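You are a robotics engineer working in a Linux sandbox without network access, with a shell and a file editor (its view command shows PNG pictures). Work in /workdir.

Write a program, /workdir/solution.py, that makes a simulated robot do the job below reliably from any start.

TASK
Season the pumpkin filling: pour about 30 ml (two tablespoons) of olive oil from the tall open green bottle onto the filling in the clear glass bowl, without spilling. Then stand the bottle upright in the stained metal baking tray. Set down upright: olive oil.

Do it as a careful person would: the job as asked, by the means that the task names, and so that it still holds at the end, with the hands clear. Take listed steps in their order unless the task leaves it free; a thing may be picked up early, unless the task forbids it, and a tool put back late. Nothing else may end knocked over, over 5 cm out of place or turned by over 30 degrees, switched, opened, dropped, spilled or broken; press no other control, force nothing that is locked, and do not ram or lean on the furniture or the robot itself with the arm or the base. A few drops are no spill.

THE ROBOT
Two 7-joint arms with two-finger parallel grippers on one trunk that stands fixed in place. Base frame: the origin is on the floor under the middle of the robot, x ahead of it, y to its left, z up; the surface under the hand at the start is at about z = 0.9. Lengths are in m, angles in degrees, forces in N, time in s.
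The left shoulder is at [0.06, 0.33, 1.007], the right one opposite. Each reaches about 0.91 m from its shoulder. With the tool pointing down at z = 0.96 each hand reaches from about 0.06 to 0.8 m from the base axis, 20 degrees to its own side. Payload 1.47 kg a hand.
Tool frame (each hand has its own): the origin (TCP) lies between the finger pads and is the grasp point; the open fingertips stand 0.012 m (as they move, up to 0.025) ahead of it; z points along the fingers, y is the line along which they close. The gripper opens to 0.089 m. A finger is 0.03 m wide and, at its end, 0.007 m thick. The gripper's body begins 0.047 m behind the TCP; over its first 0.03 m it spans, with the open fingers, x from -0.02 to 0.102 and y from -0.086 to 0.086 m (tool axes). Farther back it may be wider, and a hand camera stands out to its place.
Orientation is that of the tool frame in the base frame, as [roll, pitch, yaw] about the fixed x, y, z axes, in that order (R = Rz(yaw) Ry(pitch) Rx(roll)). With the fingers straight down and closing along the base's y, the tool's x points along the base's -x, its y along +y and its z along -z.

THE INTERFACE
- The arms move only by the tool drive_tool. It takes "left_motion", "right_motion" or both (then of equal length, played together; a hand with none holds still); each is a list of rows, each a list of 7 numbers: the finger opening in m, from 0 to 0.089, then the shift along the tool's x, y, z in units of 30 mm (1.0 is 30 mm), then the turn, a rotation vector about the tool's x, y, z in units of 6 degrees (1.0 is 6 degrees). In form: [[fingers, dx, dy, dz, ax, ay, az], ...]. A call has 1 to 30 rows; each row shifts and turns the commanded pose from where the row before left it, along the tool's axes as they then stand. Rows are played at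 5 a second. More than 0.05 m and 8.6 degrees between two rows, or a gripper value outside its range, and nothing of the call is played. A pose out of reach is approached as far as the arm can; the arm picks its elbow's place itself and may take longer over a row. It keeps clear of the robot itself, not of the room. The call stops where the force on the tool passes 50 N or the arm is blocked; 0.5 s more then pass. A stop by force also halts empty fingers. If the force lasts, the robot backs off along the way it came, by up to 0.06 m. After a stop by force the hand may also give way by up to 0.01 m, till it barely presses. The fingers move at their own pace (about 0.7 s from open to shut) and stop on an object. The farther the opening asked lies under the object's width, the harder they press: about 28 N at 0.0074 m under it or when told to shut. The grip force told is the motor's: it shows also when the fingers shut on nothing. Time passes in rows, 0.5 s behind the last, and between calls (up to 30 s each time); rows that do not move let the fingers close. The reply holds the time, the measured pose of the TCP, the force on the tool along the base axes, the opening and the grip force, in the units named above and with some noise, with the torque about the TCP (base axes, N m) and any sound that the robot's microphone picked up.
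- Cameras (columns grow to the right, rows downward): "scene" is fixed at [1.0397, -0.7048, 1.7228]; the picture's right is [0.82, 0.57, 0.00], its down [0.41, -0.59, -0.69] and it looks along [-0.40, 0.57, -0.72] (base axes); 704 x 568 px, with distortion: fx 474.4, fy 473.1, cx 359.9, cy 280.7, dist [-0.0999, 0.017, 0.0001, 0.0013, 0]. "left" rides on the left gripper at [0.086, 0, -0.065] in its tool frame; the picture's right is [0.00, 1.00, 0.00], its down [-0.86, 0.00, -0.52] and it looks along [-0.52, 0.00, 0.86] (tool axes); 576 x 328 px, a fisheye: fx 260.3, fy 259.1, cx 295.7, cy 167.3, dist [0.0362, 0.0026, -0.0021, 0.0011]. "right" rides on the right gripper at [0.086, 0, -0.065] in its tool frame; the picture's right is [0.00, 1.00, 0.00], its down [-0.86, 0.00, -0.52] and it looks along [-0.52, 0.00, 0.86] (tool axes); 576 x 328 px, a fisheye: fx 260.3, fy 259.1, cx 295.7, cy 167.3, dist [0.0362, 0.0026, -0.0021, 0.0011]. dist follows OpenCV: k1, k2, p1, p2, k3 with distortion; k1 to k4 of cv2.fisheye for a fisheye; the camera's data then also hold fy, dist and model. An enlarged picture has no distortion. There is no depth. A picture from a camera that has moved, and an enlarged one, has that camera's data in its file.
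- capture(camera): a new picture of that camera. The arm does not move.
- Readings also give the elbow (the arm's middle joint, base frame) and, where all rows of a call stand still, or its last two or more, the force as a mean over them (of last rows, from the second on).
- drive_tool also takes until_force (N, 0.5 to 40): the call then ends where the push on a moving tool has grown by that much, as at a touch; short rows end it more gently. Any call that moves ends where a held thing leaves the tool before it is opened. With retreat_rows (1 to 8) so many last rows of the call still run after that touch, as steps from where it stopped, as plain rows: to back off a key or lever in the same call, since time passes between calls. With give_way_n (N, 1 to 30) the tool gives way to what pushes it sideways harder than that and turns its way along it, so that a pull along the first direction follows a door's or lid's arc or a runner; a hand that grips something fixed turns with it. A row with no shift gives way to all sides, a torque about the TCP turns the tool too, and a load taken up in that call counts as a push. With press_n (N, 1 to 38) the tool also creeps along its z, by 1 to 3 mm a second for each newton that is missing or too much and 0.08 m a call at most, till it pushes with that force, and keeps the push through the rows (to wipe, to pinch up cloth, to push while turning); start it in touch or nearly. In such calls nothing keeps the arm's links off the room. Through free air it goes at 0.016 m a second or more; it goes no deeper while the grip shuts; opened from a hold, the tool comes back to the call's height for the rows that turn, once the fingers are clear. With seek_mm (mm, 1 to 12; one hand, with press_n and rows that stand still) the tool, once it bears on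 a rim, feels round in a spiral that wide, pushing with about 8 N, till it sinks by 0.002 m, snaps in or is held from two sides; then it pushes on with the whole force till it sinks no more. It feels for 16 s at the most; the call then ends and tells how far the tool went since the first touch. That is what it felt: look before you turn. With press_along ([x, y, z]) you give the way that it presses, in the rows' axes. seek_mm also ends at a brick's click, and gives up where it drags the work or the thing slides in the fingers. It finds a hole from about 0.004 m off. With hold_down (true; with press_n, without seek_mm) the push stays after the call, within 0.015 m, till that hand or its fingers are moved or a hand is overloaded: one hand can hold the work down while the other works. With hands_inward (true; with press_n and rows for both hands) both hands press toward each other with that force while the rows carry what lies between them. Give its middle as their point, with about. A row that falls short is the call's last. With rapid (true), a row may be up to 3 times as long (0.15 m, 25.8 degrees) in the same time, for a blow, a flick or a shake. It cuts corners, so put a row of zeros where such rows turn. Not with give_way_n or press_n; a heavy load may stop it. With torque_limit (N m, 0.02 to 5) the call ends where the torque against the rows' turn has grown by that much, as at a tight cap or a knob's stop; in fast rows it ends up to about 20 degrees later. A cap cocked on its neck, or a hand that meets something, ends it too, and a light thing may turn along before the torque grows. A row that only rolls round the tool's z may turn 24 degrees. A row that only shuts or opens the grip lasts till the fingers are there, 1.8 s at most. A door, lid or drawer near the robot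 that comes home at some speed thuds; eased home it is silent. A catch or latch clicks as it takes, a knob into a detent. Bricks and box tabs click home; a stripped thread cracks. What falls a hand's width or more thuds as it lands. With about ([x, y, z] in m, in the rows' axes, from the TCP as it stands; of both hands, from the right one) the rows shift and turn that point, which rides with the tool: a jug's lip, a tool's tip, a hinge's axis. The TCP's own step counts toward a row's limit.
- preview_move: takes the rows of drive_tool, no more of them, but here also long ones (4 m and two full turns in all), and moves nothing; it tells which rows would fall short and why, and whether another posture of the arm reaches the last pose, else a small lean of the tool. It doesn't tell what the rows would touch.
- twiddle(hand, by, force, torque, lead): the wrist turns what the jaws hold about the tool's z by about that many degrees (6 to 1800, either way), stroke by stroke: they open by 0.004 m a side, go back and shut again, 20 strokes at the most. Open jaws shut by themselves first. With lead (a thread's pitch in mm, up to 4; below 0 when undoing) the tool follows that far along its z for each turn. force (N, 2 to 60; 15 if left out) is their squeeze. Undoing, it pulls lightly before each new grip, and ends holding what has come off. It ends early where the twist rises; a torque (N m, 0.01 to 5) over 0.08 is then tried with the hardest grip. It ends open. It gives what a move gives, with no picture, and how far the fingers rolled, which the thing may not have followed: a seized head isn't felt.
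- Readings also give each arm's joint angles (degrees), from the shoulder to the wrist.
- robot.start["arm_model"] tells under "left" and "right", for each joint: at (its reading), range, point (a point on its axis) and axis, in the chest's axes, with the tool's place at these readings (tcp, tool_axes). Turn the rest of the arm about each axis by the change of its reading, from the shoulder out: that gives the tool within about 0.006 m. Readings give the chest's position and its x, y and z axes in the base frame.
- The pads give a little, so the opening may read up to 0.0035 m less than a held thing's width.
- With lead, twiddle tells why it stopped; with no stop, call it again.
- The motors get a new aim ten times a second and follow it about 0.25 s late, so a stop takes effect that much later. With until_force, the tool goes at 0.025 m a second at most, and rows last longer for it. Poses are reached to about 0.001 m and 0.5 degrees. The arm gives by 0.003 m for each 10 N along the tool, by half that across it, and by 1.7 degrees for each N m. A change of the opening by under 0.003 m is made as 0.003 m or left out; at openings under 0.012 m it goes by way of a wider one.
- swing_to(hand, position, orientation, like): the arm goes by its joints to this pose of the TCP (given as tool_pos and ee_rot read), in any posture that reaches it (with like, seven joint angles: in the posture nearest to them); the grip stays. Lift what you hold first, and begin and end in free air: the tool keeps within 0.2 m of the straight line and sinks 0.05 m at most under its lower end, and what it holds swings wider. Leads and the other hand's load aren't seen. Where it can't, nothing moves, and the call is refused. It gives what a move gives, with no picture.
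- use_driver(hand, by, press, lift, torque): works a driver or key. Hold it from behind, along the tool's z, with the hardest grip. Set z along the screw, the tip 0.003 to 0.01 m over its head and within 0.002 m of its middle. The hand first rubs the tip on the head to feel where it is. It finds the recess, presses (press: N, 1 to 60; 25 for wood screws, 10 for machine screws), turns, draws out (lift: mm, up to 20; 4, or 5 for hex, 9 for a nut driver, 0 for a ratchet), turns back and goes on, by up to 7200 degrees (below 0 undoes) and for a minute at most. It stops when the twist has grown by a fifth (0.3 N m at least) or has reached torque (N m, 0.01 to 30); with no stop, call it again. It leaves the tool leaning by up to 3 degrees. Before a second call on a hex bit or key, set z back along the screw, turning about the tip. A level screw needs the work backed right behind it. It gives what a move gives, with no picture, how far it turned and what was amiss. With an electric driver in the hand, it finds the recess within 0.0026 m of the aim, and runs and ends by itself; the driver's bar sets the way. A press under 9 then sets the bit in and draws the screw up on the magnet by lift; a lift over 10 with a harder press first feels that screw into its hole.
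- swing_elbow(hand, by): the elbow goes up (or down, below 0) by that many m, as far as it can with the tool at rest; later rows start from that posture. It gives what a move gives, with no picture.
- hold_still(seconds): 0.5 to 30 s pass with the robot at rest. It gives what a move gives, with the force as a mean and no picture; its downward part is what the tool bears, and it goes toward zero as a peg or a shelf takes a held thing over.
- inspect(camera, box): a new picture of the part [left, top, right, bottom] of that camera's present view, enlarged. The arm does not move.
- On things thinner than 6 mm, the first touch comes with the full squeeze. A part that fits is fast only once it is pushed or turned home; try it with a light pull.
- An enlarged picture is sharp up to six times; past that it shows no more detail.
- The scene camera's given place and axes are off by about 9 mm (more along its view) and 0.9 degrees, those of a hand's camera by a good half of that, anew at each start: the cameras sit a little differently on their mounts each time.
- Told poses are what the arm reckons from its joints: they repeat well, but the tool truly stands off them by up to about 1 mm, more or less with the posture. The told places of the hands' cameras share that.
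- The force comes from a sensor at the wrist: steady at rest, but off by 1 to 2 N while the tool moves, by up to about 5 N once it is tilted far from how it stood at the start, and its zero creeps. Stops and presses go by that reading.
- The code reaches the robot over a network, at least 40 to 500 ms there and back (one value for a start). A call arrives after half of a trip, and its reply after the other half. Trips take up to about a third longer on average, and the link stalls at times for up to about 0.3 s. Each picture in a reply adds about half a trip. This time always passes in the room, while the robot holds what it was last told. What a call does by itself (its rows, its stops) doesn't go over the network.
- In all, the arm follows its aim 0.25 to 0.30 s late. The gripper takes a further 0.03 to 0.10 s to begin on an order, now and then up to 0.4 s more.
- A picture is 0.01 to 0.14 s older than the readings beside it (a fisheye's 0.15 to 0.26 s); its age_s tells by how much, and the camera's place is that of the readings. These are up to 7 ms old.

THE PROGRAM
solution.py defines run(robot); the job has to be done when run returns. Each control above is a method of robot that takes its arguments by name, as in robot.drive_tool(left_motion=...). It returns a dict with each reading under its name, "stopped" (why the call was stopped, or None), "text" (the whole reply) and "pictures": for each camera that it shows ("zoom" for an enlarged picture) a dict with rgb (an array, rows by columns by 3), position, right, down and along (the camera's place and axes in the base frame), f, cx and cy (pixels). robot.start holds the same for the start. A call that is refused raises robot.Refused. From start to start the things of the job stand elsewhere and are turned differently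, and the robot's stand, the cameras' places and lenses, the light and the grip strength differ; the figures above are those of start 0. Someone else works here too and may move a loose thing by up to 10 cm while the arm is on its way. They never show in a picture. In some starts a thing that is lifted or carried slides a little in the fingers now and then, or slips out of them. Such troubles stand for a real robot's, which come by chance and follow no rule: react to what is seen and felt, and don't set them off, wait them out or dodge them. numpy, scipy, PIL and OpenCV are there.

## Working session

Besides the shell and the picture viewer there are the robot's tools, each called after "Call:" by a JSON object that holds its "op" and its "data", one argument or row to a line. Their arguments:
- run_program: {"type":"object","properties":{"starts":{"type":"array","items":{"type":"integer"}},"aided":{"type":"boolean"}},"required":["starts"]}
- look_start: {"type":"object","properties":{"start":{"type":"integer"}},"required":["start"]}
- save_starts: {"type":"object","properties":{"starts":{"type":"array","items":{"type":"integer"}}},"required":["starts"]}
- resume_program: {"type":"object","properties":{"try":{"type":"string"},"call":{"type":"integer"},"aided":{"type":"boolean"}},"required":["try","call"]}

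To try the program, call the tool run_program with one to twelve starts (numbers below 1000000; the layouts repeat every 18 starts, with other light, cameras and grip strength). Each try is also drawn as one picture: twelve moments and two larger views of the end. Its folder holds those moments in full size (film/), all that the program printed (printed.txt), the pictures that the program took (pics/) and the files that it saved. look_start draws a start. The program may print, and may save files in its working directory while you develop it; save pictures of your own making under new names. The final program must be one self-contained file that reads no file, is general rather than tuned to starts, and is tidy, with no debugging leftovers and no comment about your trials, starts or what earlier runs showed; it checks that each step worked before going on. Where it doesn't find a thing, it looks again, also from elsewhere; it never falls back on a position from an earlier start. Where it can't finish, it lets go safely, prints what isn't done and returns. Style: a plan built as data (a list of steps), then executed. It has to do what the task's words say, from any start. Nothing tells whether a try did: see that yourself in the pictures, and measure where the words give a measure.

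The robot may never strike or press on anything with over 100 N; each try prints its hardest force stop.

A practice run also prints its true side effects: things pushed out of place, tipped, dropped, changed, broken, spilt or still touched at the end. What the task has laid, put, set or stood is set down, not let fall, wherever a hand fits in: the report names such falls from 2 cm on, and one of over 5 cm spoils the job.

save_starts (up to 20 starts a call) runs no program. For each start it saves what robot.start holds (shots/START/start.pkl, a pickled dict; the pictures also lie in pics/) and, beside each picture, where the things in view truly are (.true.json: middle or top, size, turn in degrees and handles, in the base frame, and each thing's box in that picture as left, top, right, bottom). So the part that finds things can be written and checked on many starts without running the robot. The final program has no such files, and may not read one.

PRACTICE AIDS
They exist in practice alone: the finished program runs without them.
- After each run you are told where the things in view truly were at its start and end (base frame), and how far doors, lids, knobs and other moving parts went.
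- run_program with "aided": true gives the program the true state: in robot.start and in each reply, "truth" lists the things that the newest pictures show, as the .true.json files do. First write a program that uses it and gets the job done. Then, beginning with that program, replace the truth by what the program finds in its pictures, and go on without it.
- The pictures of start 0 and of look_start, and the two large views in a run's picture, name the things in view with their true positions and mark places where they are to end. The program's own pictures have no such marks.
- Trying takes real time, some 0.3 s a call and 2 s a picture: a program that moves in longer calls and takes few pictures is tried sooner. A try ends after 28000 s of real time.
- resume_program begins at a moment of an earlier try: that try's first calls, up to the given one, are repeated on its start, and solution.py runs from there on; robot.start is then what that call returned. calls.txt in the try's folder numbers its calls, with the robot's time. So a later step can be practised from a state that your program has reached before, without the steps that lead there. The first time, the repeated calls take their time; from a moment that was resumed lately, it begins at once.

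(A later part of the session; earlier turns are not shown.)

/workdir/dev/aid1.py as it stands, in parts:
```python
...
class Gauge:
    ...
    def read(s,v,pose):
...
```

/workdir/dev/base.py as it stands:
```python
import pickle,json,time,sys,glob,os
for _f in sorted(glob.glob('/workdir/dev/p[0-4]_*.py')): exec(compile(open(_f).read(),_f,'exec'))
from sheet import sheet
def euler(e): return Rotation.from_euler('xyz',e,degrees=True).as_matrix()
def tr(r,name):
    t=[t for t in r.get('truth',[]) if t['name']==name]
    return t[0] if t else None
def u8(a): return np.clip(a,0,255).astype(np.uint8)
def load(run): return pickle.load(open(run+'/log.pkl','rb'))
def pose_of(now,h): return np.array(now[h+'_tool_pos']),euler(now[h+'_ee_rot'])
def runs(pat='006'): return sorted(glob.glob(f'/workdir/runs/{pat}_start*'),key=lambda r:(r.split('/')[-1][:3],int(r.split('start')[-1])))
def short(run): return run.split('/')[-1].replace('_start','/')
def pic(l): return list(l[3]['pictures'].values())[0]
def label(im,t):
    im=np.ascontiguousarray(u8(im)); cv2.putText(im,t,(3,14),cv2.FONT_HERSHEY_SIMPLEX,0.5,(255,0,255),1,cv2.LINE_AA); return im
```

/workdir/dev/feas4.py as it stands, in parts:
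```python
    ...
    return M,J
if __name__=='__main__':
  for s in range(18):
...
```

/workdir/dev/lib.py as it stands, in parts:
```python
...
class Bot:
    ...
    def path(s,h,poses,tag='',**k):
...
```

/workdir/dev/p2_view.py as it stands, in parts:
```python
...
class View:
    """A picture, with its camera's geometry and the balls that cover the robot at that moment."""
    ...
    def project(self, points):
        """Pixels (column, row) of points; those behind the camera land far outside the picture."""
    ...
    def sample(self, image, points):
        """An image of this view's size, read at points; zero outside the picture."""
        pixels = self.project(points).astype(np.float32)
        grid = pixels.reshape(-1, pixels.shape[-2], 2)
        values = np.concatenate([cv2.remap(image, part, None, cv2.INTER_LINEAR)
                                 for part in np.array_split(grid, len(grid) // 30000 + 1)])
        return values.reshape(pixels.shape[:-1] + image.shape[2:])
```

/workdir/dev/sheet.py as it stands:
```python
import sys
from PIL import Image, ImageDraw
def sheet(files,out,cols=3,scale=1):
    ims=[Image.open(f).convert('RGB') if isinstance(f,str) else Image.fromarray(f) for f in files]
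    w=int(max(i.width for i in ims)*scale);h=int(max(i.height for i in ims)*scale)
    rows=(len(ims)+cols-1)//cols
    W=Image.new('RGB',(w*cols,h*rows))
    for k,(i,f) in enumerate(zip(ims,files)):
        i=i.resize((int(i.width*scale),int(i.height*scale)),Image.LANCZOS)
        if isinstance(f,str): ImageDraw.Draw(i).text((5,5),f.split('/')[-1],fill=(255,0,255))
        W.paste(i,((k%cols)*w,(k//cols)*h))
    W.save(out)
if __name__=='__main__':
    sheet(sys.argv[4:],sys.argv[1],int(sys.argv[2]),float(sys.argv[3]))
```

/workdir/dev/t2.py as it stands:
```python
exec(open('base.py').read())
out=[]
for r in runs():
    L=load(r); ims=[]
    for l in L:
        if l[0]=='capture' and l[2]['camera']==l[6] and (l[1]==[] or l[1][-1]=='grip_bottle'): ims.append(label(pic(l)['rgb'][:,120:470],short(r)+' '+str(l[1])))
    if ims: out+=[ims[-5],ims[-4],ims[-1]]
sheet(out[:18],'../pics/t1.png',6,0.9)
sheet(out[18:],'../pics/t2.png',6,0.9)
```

View /workdir/pics/t1.png

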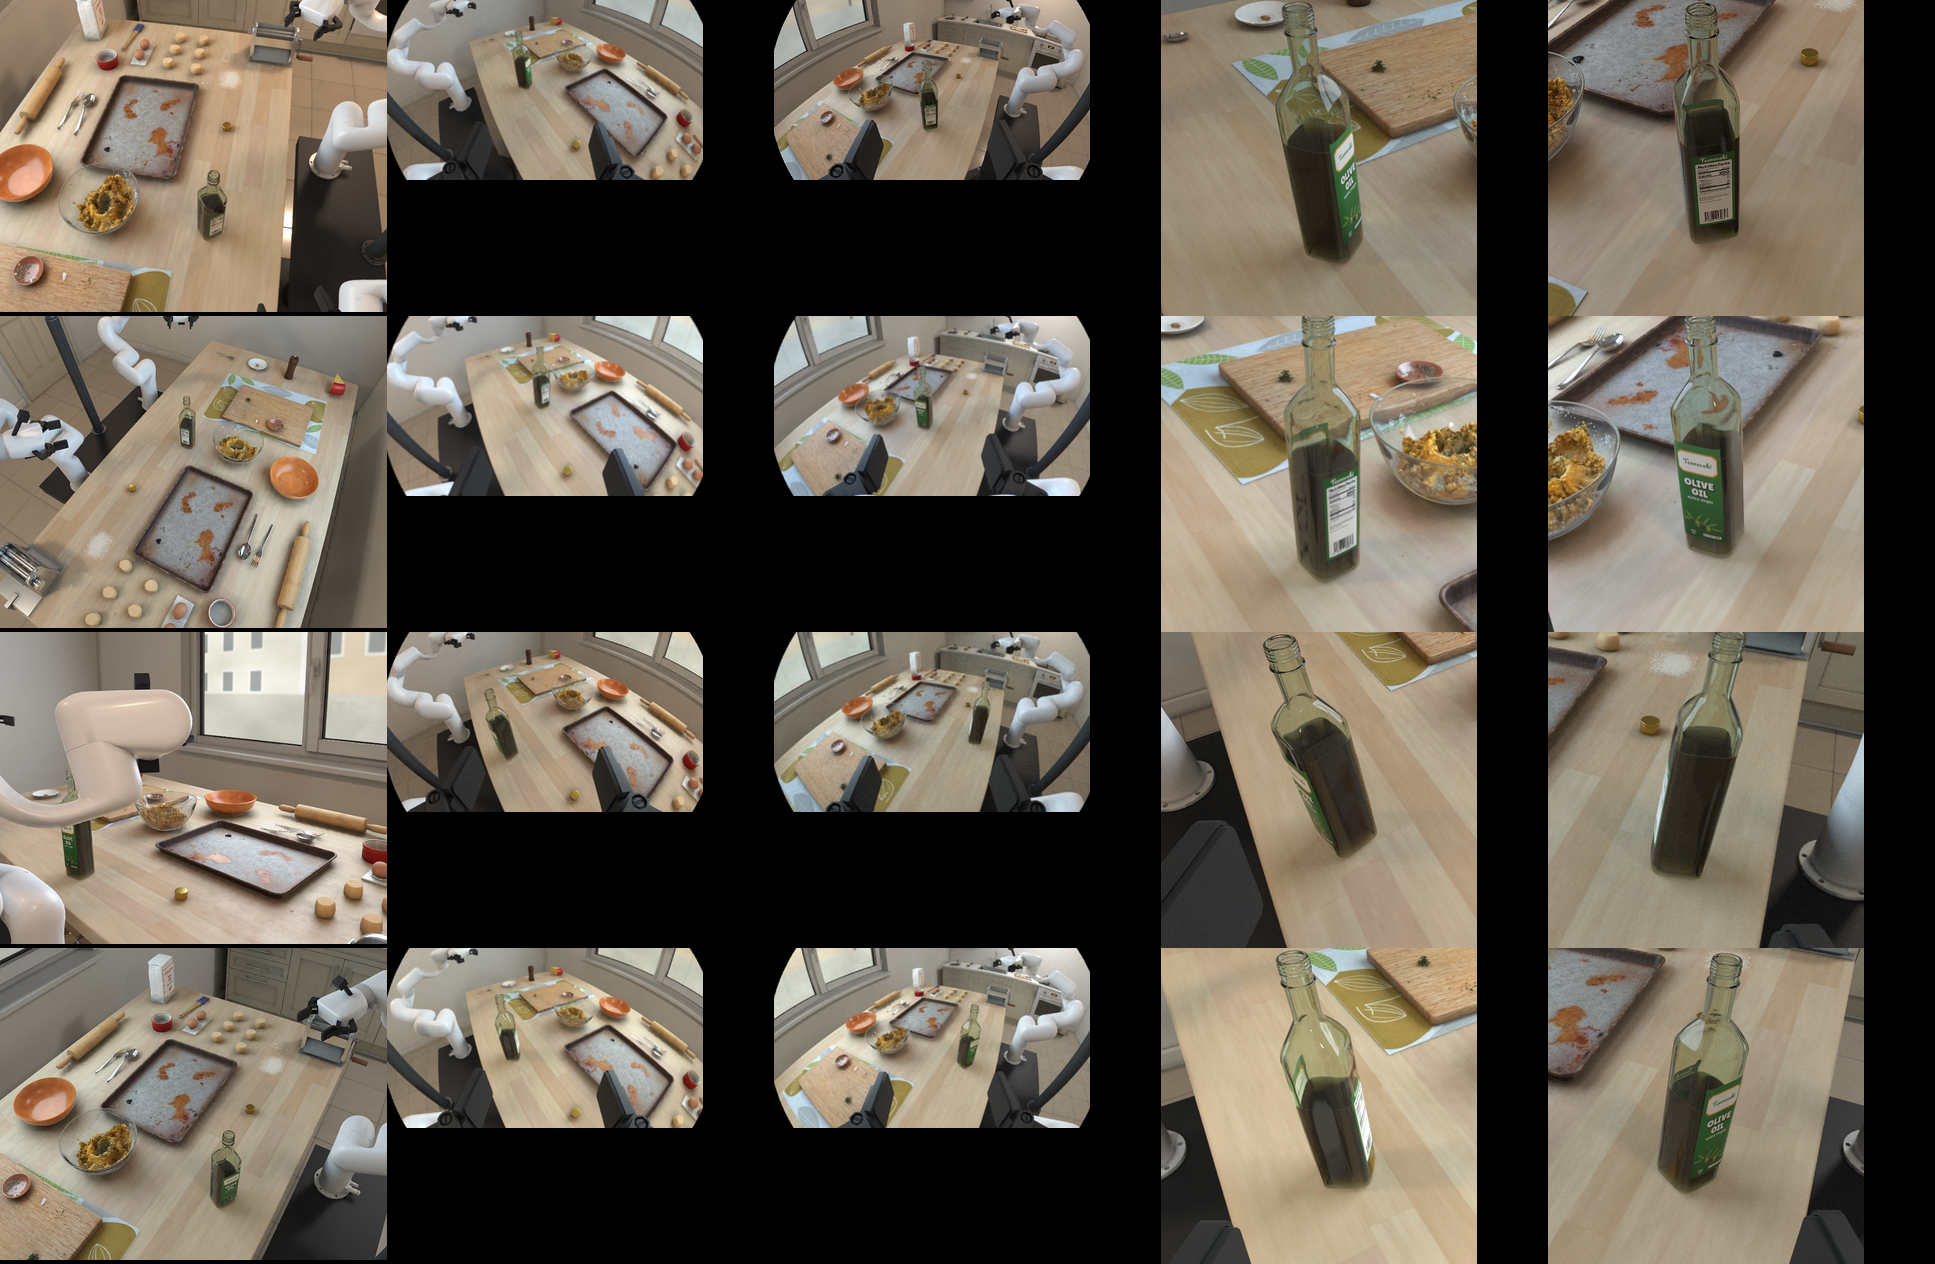

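View /workdir/pics/t2.png

```text
The path /workdir/pics/t2.png does not exist. Please provide a valid path.
```

```bash
cd /workdir/dev && sed -i "s/(l\[1\]==\[\] or l\[1\]\[-1\]=='grip_bottle')/l[1][-1] in ('grip_bottle','pour2')/" t2.py && python t2.py && echo ok
```

```text
ok
```

View /workdir/pics/t1.png

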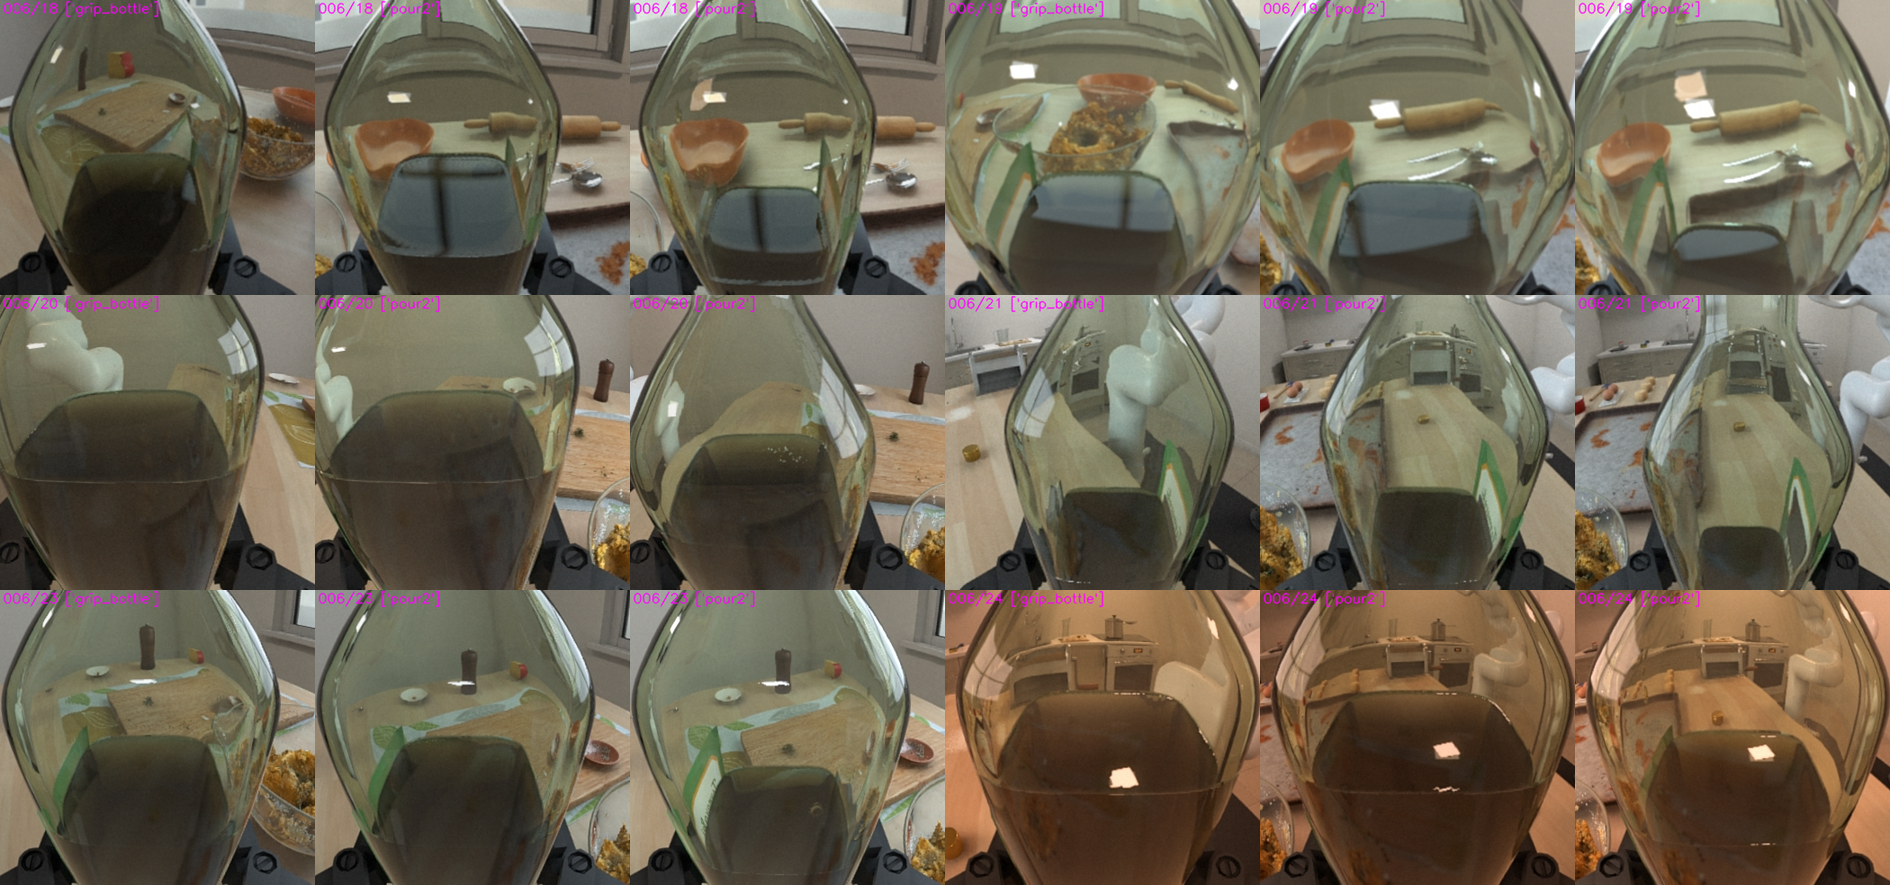

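View /workdir/pics/t2.png

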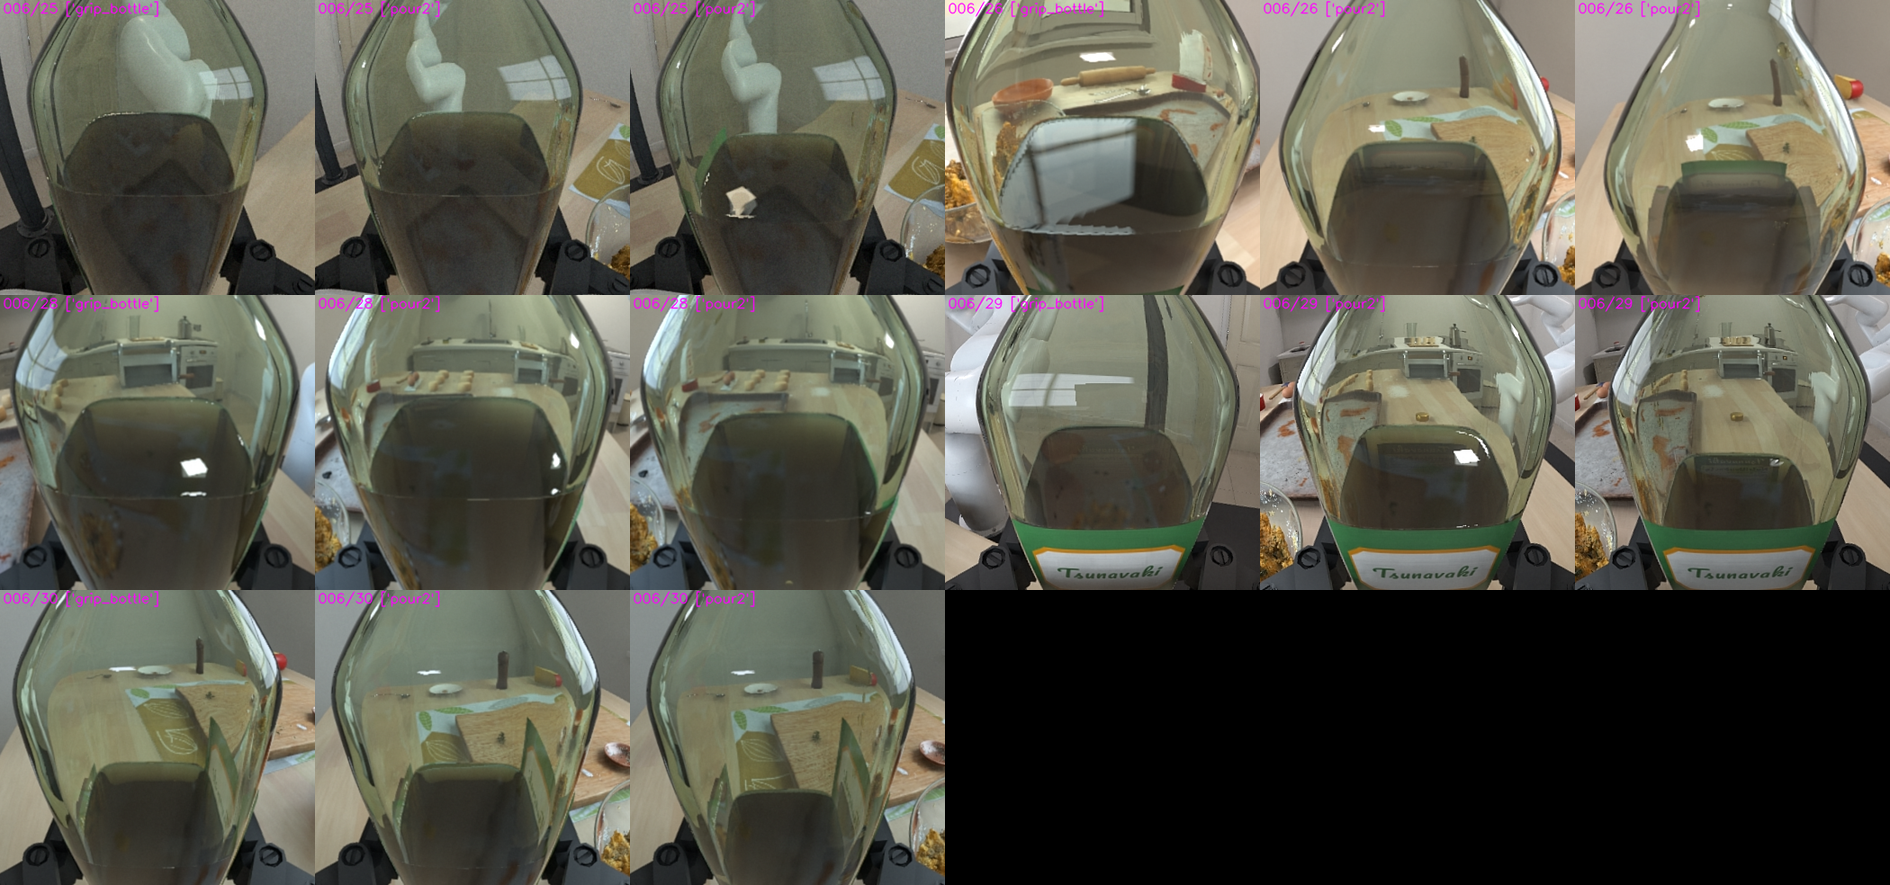

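```bash
cd /workdir/dev && cat > t2.py <<'E'
exec(open('base.py').read())
out=[]
for r in runs():
    L=load(r)
    ims=[label(cv2.resize(pic(l)['rgb'],(240,240),interpolation=cv2.INTER_AREA),short(r)+' '+l[2]['camera']) for l in L if l[0]=='inspect' and 'extra' in l[1]]
    if ims: out+=[ims[0],ims[2],ims[1],ims[3]]
sheet(out,'../pics/t1.png',8,1)
E
python t2.py && echo ok
```

```text
ok
```

View /workdir/pics/t1.png

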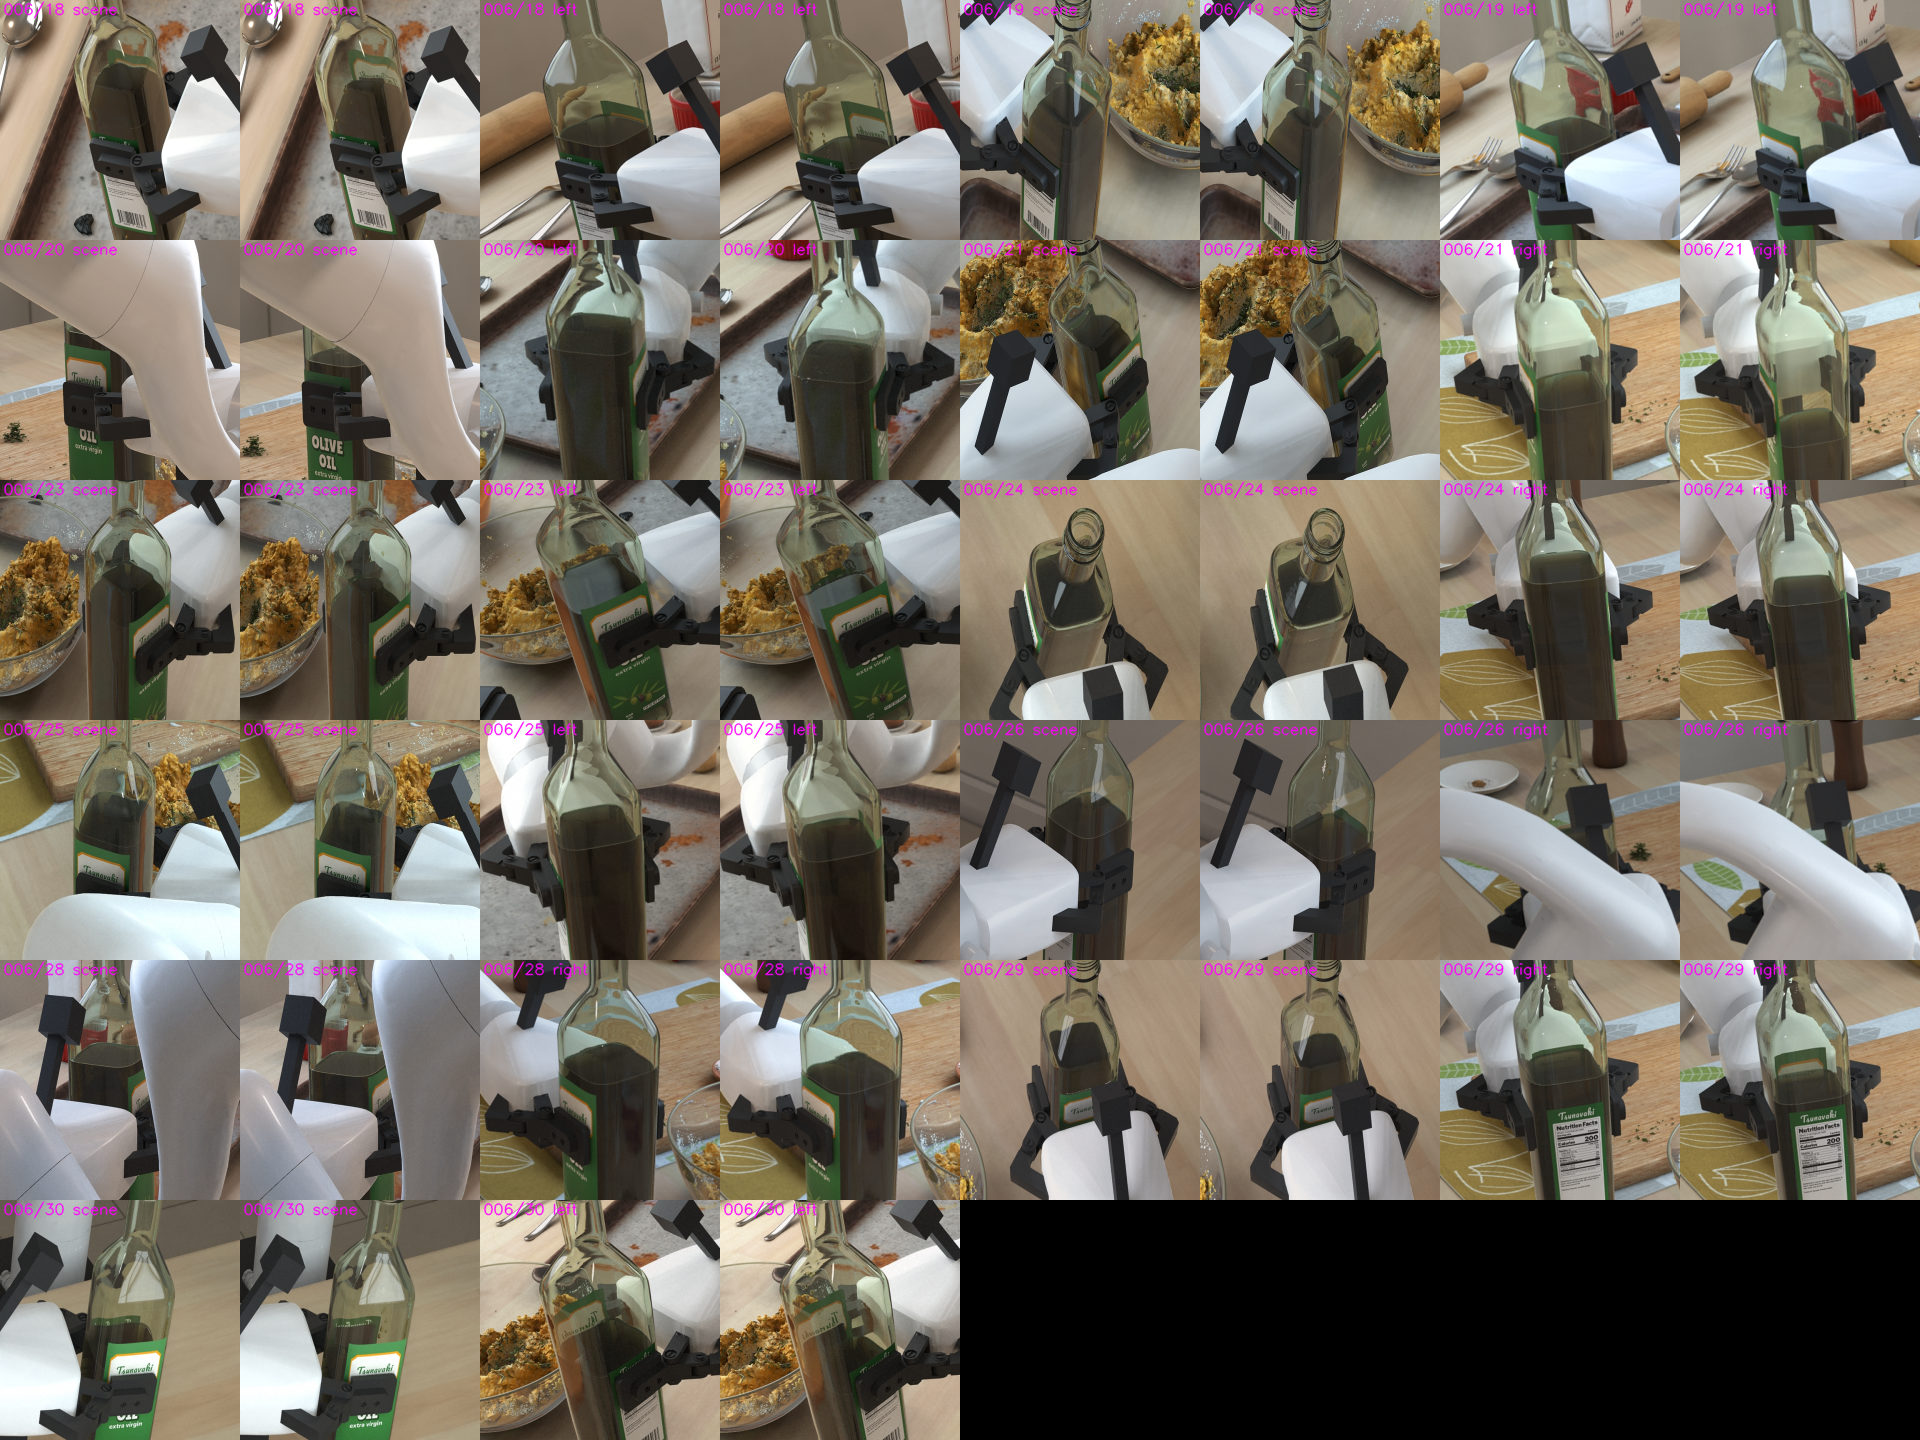

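```bash
cd /workdir/dev && cat > hand_data.py <<'E'
exec(open('base.py').read())
def inhand(pats=('003','005','006','007','008')):
    D=[]
    for pat in pats:
      for r in runs(pat):
        if not os.path.exists(r+'/log.pkl'): continue
        for i,l in enumerate(load(r)):
            if l[0]!='capture' or l[2]['camera']=='scene': continue
            h=l[2]['camera']; t=tr(l[3],'olive oil bottle')
            if t is None or l[4][h+'_finger_gap']>0.075: continue
            p,R=pose_of(l[4],h); rel=R.T@(np.array(t['centre'])-p)
            if abs(rel[2])>0.02 or t['tilt']>15: continue
            D.append(dict(run=short(r),i=i,tag=l[1],pic=pic(l),pose=(p,R),rel=rel,truth=t,hand=h,time=l[4]['time']))
    return D
if __name__=='__main__':
    D=inhand(); pickle.dump(D,open('inhand.pkl','wb')); print(len(D))
    print(sorted({d['truth']['tilt'] for d in D}), np.abs([d['rel'][1:] for d in D]).max(0))
E
python hand_data.py
cat > sil.py <<'E'
exec(open('base.py').read())
D=pickle.load(open('inhand.pkl','rb'))
KN=np.array([0.185,0.19,0.195,0.2,0.205,0.21,0.215,0.22,0.225,0.23,0.235,0.24,0.245])
def profile(h,P):
    t=np.interp(h,KN,P[2:]); r0,rn=P[:2]
    return 0.031+(rn-0.031)*t, r0+(rn-r0)*t
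HS=np.arange(0.15,0.255,0.0015)
def sil(eye,P):
    # eye (...,3): height, lateral, depth(neg) in the bottle frame -> points (...,2,N,3) relative to eye
    w,r=profile(HS,P); a=w-r
    side=np.array([-1,1.])[:,None]
    e=eye[...,None,None,:]
    lat=side*a-e[...,1]; dep=-a-e[...,2]; dist=np.hypot(lat,dep)
    ang=np.arctan2(lat,dep)+side*np.arcsin(r/dist); reach=np.sqrt(dist**2-r**2)
    return np.stack([np.broadcast_to(HS-e[...,0],ang.shape),reach*np.sin(ang),reach*np.cos(ang)],-1)
def edge(v,s):
    g=cv2.GaussianBlur(np.log(v.rgb.sum(2)+30),(0,0),s)
    return np.clip(np.gradient(g,axis=1)*s,-0.12,0.12).astype(np.float32)
from scipy.ndimage import map_coordinates
def score(v,E,R,eye,P,fine=False):
    pts=v.eye+sil(eye,P)@R.T
    if fine:
        px=v.project(pts); s=map_coordinates(E,[px[...,1],px[...,0]],order=1)
    else: s=v.sample(E,pts)
    return (s*np.array([-1,1.])[:,None]).mean((-1,-2))
def fit(d,P,eye0=None):
    v=View(d['pic']); R=d['pose'][1]
    if eye0 is None:
        nom=np.array([0.144-d['rel'][0]+0.086,0,-0.065])
        g=np.stack(np.meshgrid(*[np.arange(-0.014,0.0141,0.001)]*3,indexing='ij'),-1).reshape(-1,3)+nom
        eye0=g[score(v,edge(v,2.5),R,g,P).argmax()]
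    E=edge(v,1.3)
    o=minimize(lambda x:-score(v,E,R,eye0+x*1e-3,P,True),np.zeros(3),method='Nelder-Mead',options=dict(initial_simplex=np.vstack([np.zeros(3),0.6*np.eye(3)]),xatol=0.02,fatol=1e-5))
    return eye0+o.x*1e-3,-o.fun
if __name__=='__main__':
    P=np.array([0.009,0.013,0,0,0.02,0.1,0.23,0.38,0.53,0.68,0.83,0.94,0.99,1,1])
    sel=[d for d in D if d['run']!='005/58' or d['i']<30]
    VE=[(View(d['pic']),) for d in sel]; VE=[(v,edge(v,1.5)) for v, in VE]
    eyes=[None]*len(sel)
    for it in range(4):
        res=[fit(d,P,e if it>1 else None) for d,e in zip(sel,eyes)]; eyes=[r[0] for r in res]
        def f(x):
            Q=P+x*np.r_[0.002,0.001,0,[0.03]*11,0]
            return -np.mean([score(v,E,d['pose'][1],e,Q,True) for (v,E),d,e in zip(VE,sel,eyes)])
        o=minimize(f,np.zeros(15),method='Powell',bounds=[(-2,2)]*15,options=dict(maxfev=400,xtol=0.03))
        P=P+o.x*np.r_[0.002,0.001,0,[0.03]*11,0]; print(-o.fun,P.round(4).tolist(),flush=True)
    pickle.dump((P,eyes),open('sil.pkl','wb'))
    last=None
    for d,(e,s) in zip(sel,res):
        off=(e-[0.144-d['rel'][0]+0.086,-d['rel'][1],-0.065-d['rel'][2]])*1000
        print(('\n'+d['run'] if d['run']!=last else ''),off.round(1),round(s,3),end=''); last=d['run']
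E
time python sil.py
```

```text
89
[0, 1] [0.00185259 0.0015576 ]
0.048208457343905615 [0.009, 0.0131, 0.0, 0.0006, 0.0197, 0.097, 0.2318, 0.3716, 0.5325, 0.6904, 0.8512, 0.9644, 1.0032, 0.9935, 1.0]
0.048585296619184926 [0.009, 0.0132, 0.0, 0.002, 0.0192, 0.0959, 0.2311, 0.3698, 0.529, 0.695, 0.8651, 0.972, 1.0193, 0.9975, 1.0]
0.04878729611364637 [0.009, 0.0132, 0.0, 0.0024, 0.0188, 0.0954, 0.2277, 0.3709, 0.5277, 0.6989, 0.8678, 0.9789, 1.0394, 1.0028, 1.0]
0.04886221616825733 [0.009, 0.0133, 0.0, 0.0026, 0.0187, 0.0943, 0.2257, 0.3698, 0.5265, 0.7003, 0.8691, 0.9829, 1.0523, 1.0028, 1.0]

003/4 [  5.9  -0.3 -13.9] 0.048 [12.4  1.6 -5.2] 0.035 [ 4.7 -2.9  0.4] 0.052
005/58 [  9.9  10.  -13.6] 0.052 [ 10.3  10.  -14.5] 0.052
006/18 [  8.5  12.7 -14.4] 0.051 [  7.3  10.7 -11.8] 0.048 [ 6.8  8.4 -9.4] 0.063 [ 6.7  8.3 -8.7] 0.061 [ 6.3  8.2 -8.8] 0.061 [ 6.3  8.4 -9.6] 0.062
006/19 [ 0.7 12.5  1.5] 0.034 [-3.1  1.7 10.4] 0.039 [0.  7.5 5.1] 0.039 [0.8 7.7 5.3] 0.038 [ 4.9 15.1 -0.4] 0.04 [ 4.6 15.2 -0.7] 0.043
006/20 [-8.1  7.9 -6.5] 0.04 [-7.4  9.8 -3.6] 0.048 [-8.2  8.  -6.1] 0.039 [ 11.8  14.1 -11.3] 0.036 [-8.3  7.9 -7. ] 0.039 [-8.1  8.2 -6.6] 0.038 [-8.8 10.  -1.5] 0.051 [-9.  11.  -1.5] 0.053 [-8.3 10.5 -1.6] 0.051 [-6.6 10.2  2.9] 0.052
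006/21 [  9.7  -4.9 -12.1] 0.055 [  9.2  -4.4 -12.1] 0.057 [ 10.1  -5.1 -11.3] 0.066 [  9.9  -4.6 -12. ] 0.059 [12.3 -4.3 -2.7] 0.042 [12.7 -4.1 -3. ] 0.046
006/23 [  3.7  14.6 -14.4] 0.047 [ 1.7  8.4 -7.5] 0.044 [ 1.5  8.6 -7.1] 0.051 [ 1.2  9.2 -7.5] 0.054 [ 1.4  8.8 -7.9] 0.054 [ 1.2  9.  -7.9] 0.053
006/24 [-2.8  1.4 -1.4] 0.041 [-3.6 -0.7  1.2] 0.047 [-2.7 -3.5 -0.2] 0.042 [-1.8 -6.  -3.9] 0.042 [-1.5 -6.  -3.5] 0.042 [-1.1 -5.9 -3.7] 0.041
006/25 [ -1.4   3.4 -12.2] 0.061 [ -1.7   3.7 -11.6] 0.058 [ -1.    3.6 -11.5] 0.059 [ -1.6   3.4 -12. ] 0.058 [ -1.6   4.  -11.9] 0.058 [ -1.    3.9 -12.2] 0.059
006/26 [-3.7  4.4 -3.3] 0.035 [-3.2  4.1 -3. ] 0.034 [  4.3  11.6 -12.9] 0.041 [ 2.  -1.  -2.3] 0.04 [ 1.8 -1.4 -2. ] 0.036 [-3.4  2.3 -8.1] 0.039
006/28 [ -3.8  -4.6 -11.9] 0.042 [-5.3  0.6 -4.1] 0.052 [-5.2 -2.3 -8.6] 0.046 [-4.9 -2.6 -8.4] 0.047 [-4.5 -2.1 -9.1] 0.046 [-5.6 -2.6 -8.5] 0.047
006/29 [  2.   -6.2 -13.5] 0.041 [  2.2  -6.7 -13.5] 0.044 [  1.6  -6.1 -12.7] 0.043 [  1.6  -6.6 -13.4] 0.045 [  1.4  -6.8 -13.1] 0.044 [  1.8  -6.7 -13.4] 0.046
006/30 [-3.2  1.2 -4.6] 0.057 [ 3.3  0.6 -9.5] 0.044 [-1.   2.6 -7.4] 0.051 [-1.2  4.5 -9.8] 0.055 [ -0.8   4.9 -10. ] 0.055 [ -1.2   4.7 -10.5] 0.055
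real	1m23.275s
user	1m10.239s
sys	0m14.025s
```

```bash
cd /workdir/dev && cat > t2.py <<'E'
from sil import *
P,eyes=pickle.load(open('sil.pkl','rb'))
sel=[d for d in D if d['run']!='005/58' or d['i']<30]
out=[]
for k in (3,7,13,23,29,41,47,52,59):
    d,e=sel[k],eyes[k]; v=View(d['pic']); im=u8(v.rgb).copy()
    nom=np.array([0.144-d['rel'][0]+0.086,0,-0.065])
    for ee,c in ((e,(255,0,0)),(nom,(0,0,255))):
      for p in v.project(v.eye+sil(ee,P)@d['pose'][1].T).reshape(-1,2): cv2.circle(im,(int(round(p[0])),int(round(p[1]))),1,c,-1)
    out.append(label(im,d['run']))
sheet(out,'../pics/t1.png',3,1)
E
python t2.py && echo ok
```

```text
ok
```

View /workdir/pics/t1.png

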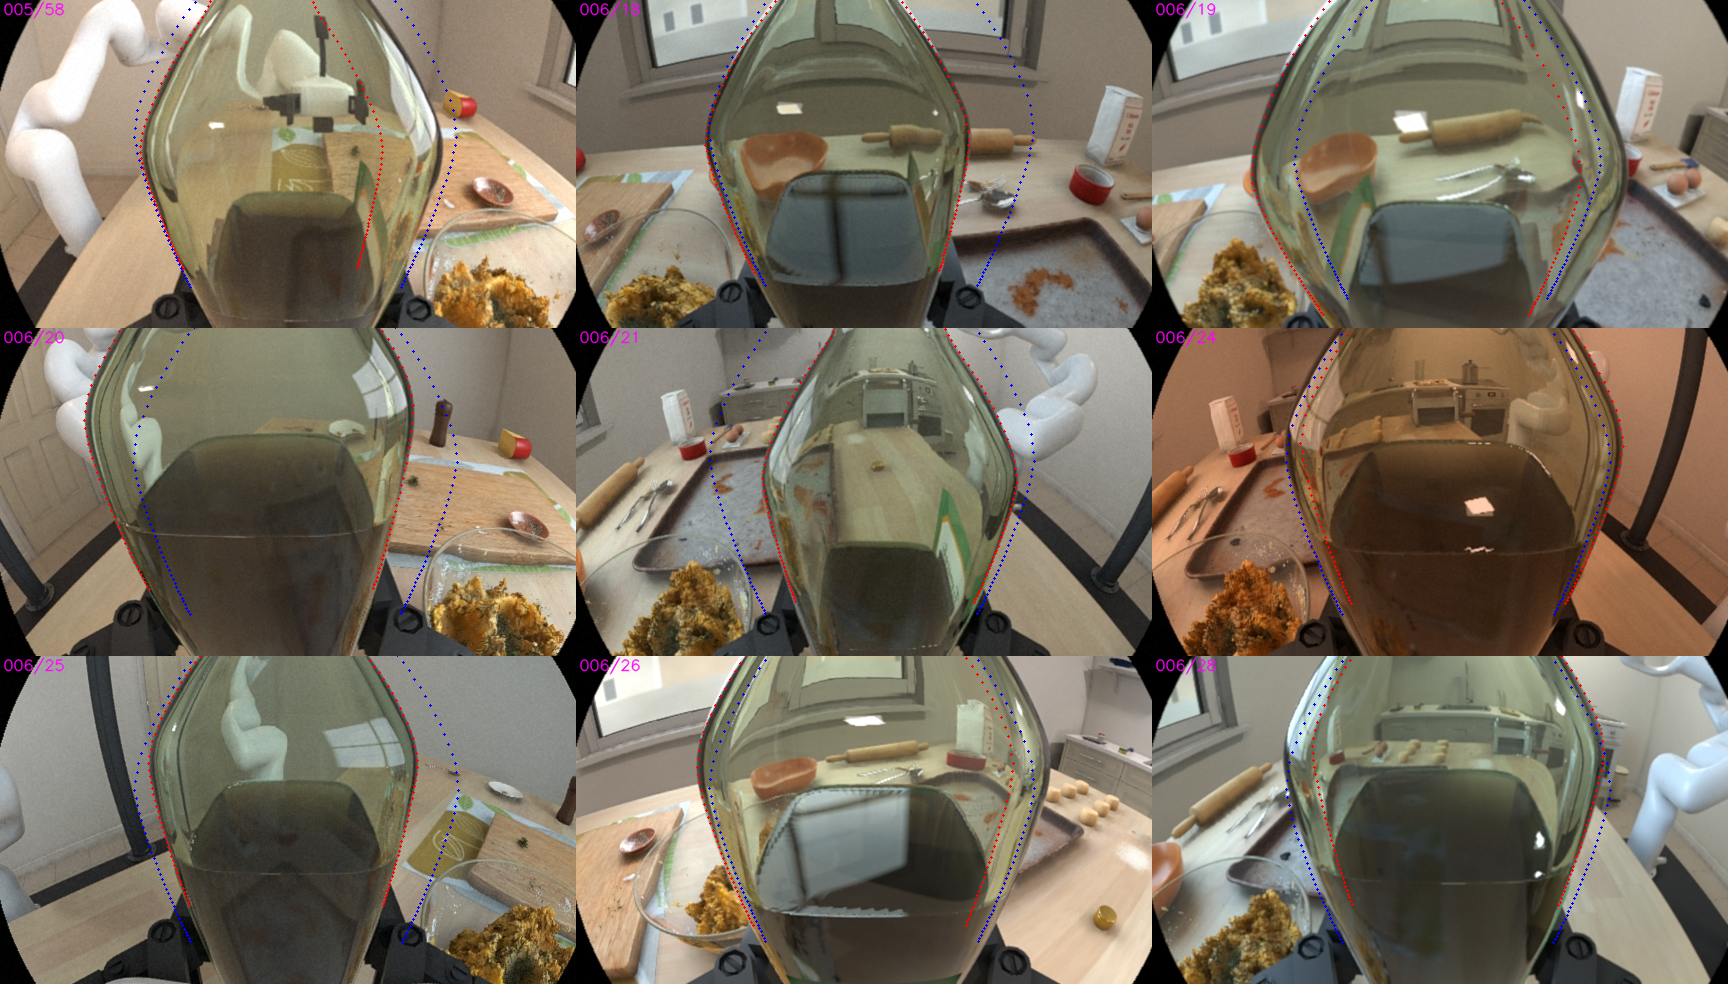

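```bash
cd /workdir/dev && cat > t2.py <<'E'
exec(open('base.py').read())
out=[]
for r in [runs()[i] for i in (0,2,3,7)]:
    l=[l for l in load(r) if l[0]=='capture' and l[1]==['line_up']][1]
    h=l[6]; v=View(pic(l)); p,R=pose_of(l[4],h)
    im=u8(255*(v.rgb[190:]/255)**0.6); im=cv2.resize(im,None,fx=3,fy=3,interpolation=cv2.INTER_CUBIC)
    for s in (-1,1):
        P=np.array([[0.015,0.0515,-0.03],[0.015,0.0515,0.012],[0.015,0.0445,0.012],[-0.015,0.0445,0.012],[-0.015,0.0445,-0.03]])*[1,s,1]
        px=(v.project(p+P@R.T)-[0,190]+0.5)*3-0.5
        cv2.polylines(im,[px.round().astype(np.int32)],False,(255,0,0),1)
    out.append(label(im,short(r)))
sheet(out,'../pics/t1.png',1,0.8)
E
python t2.py && echo ok
```

```text
ok
```

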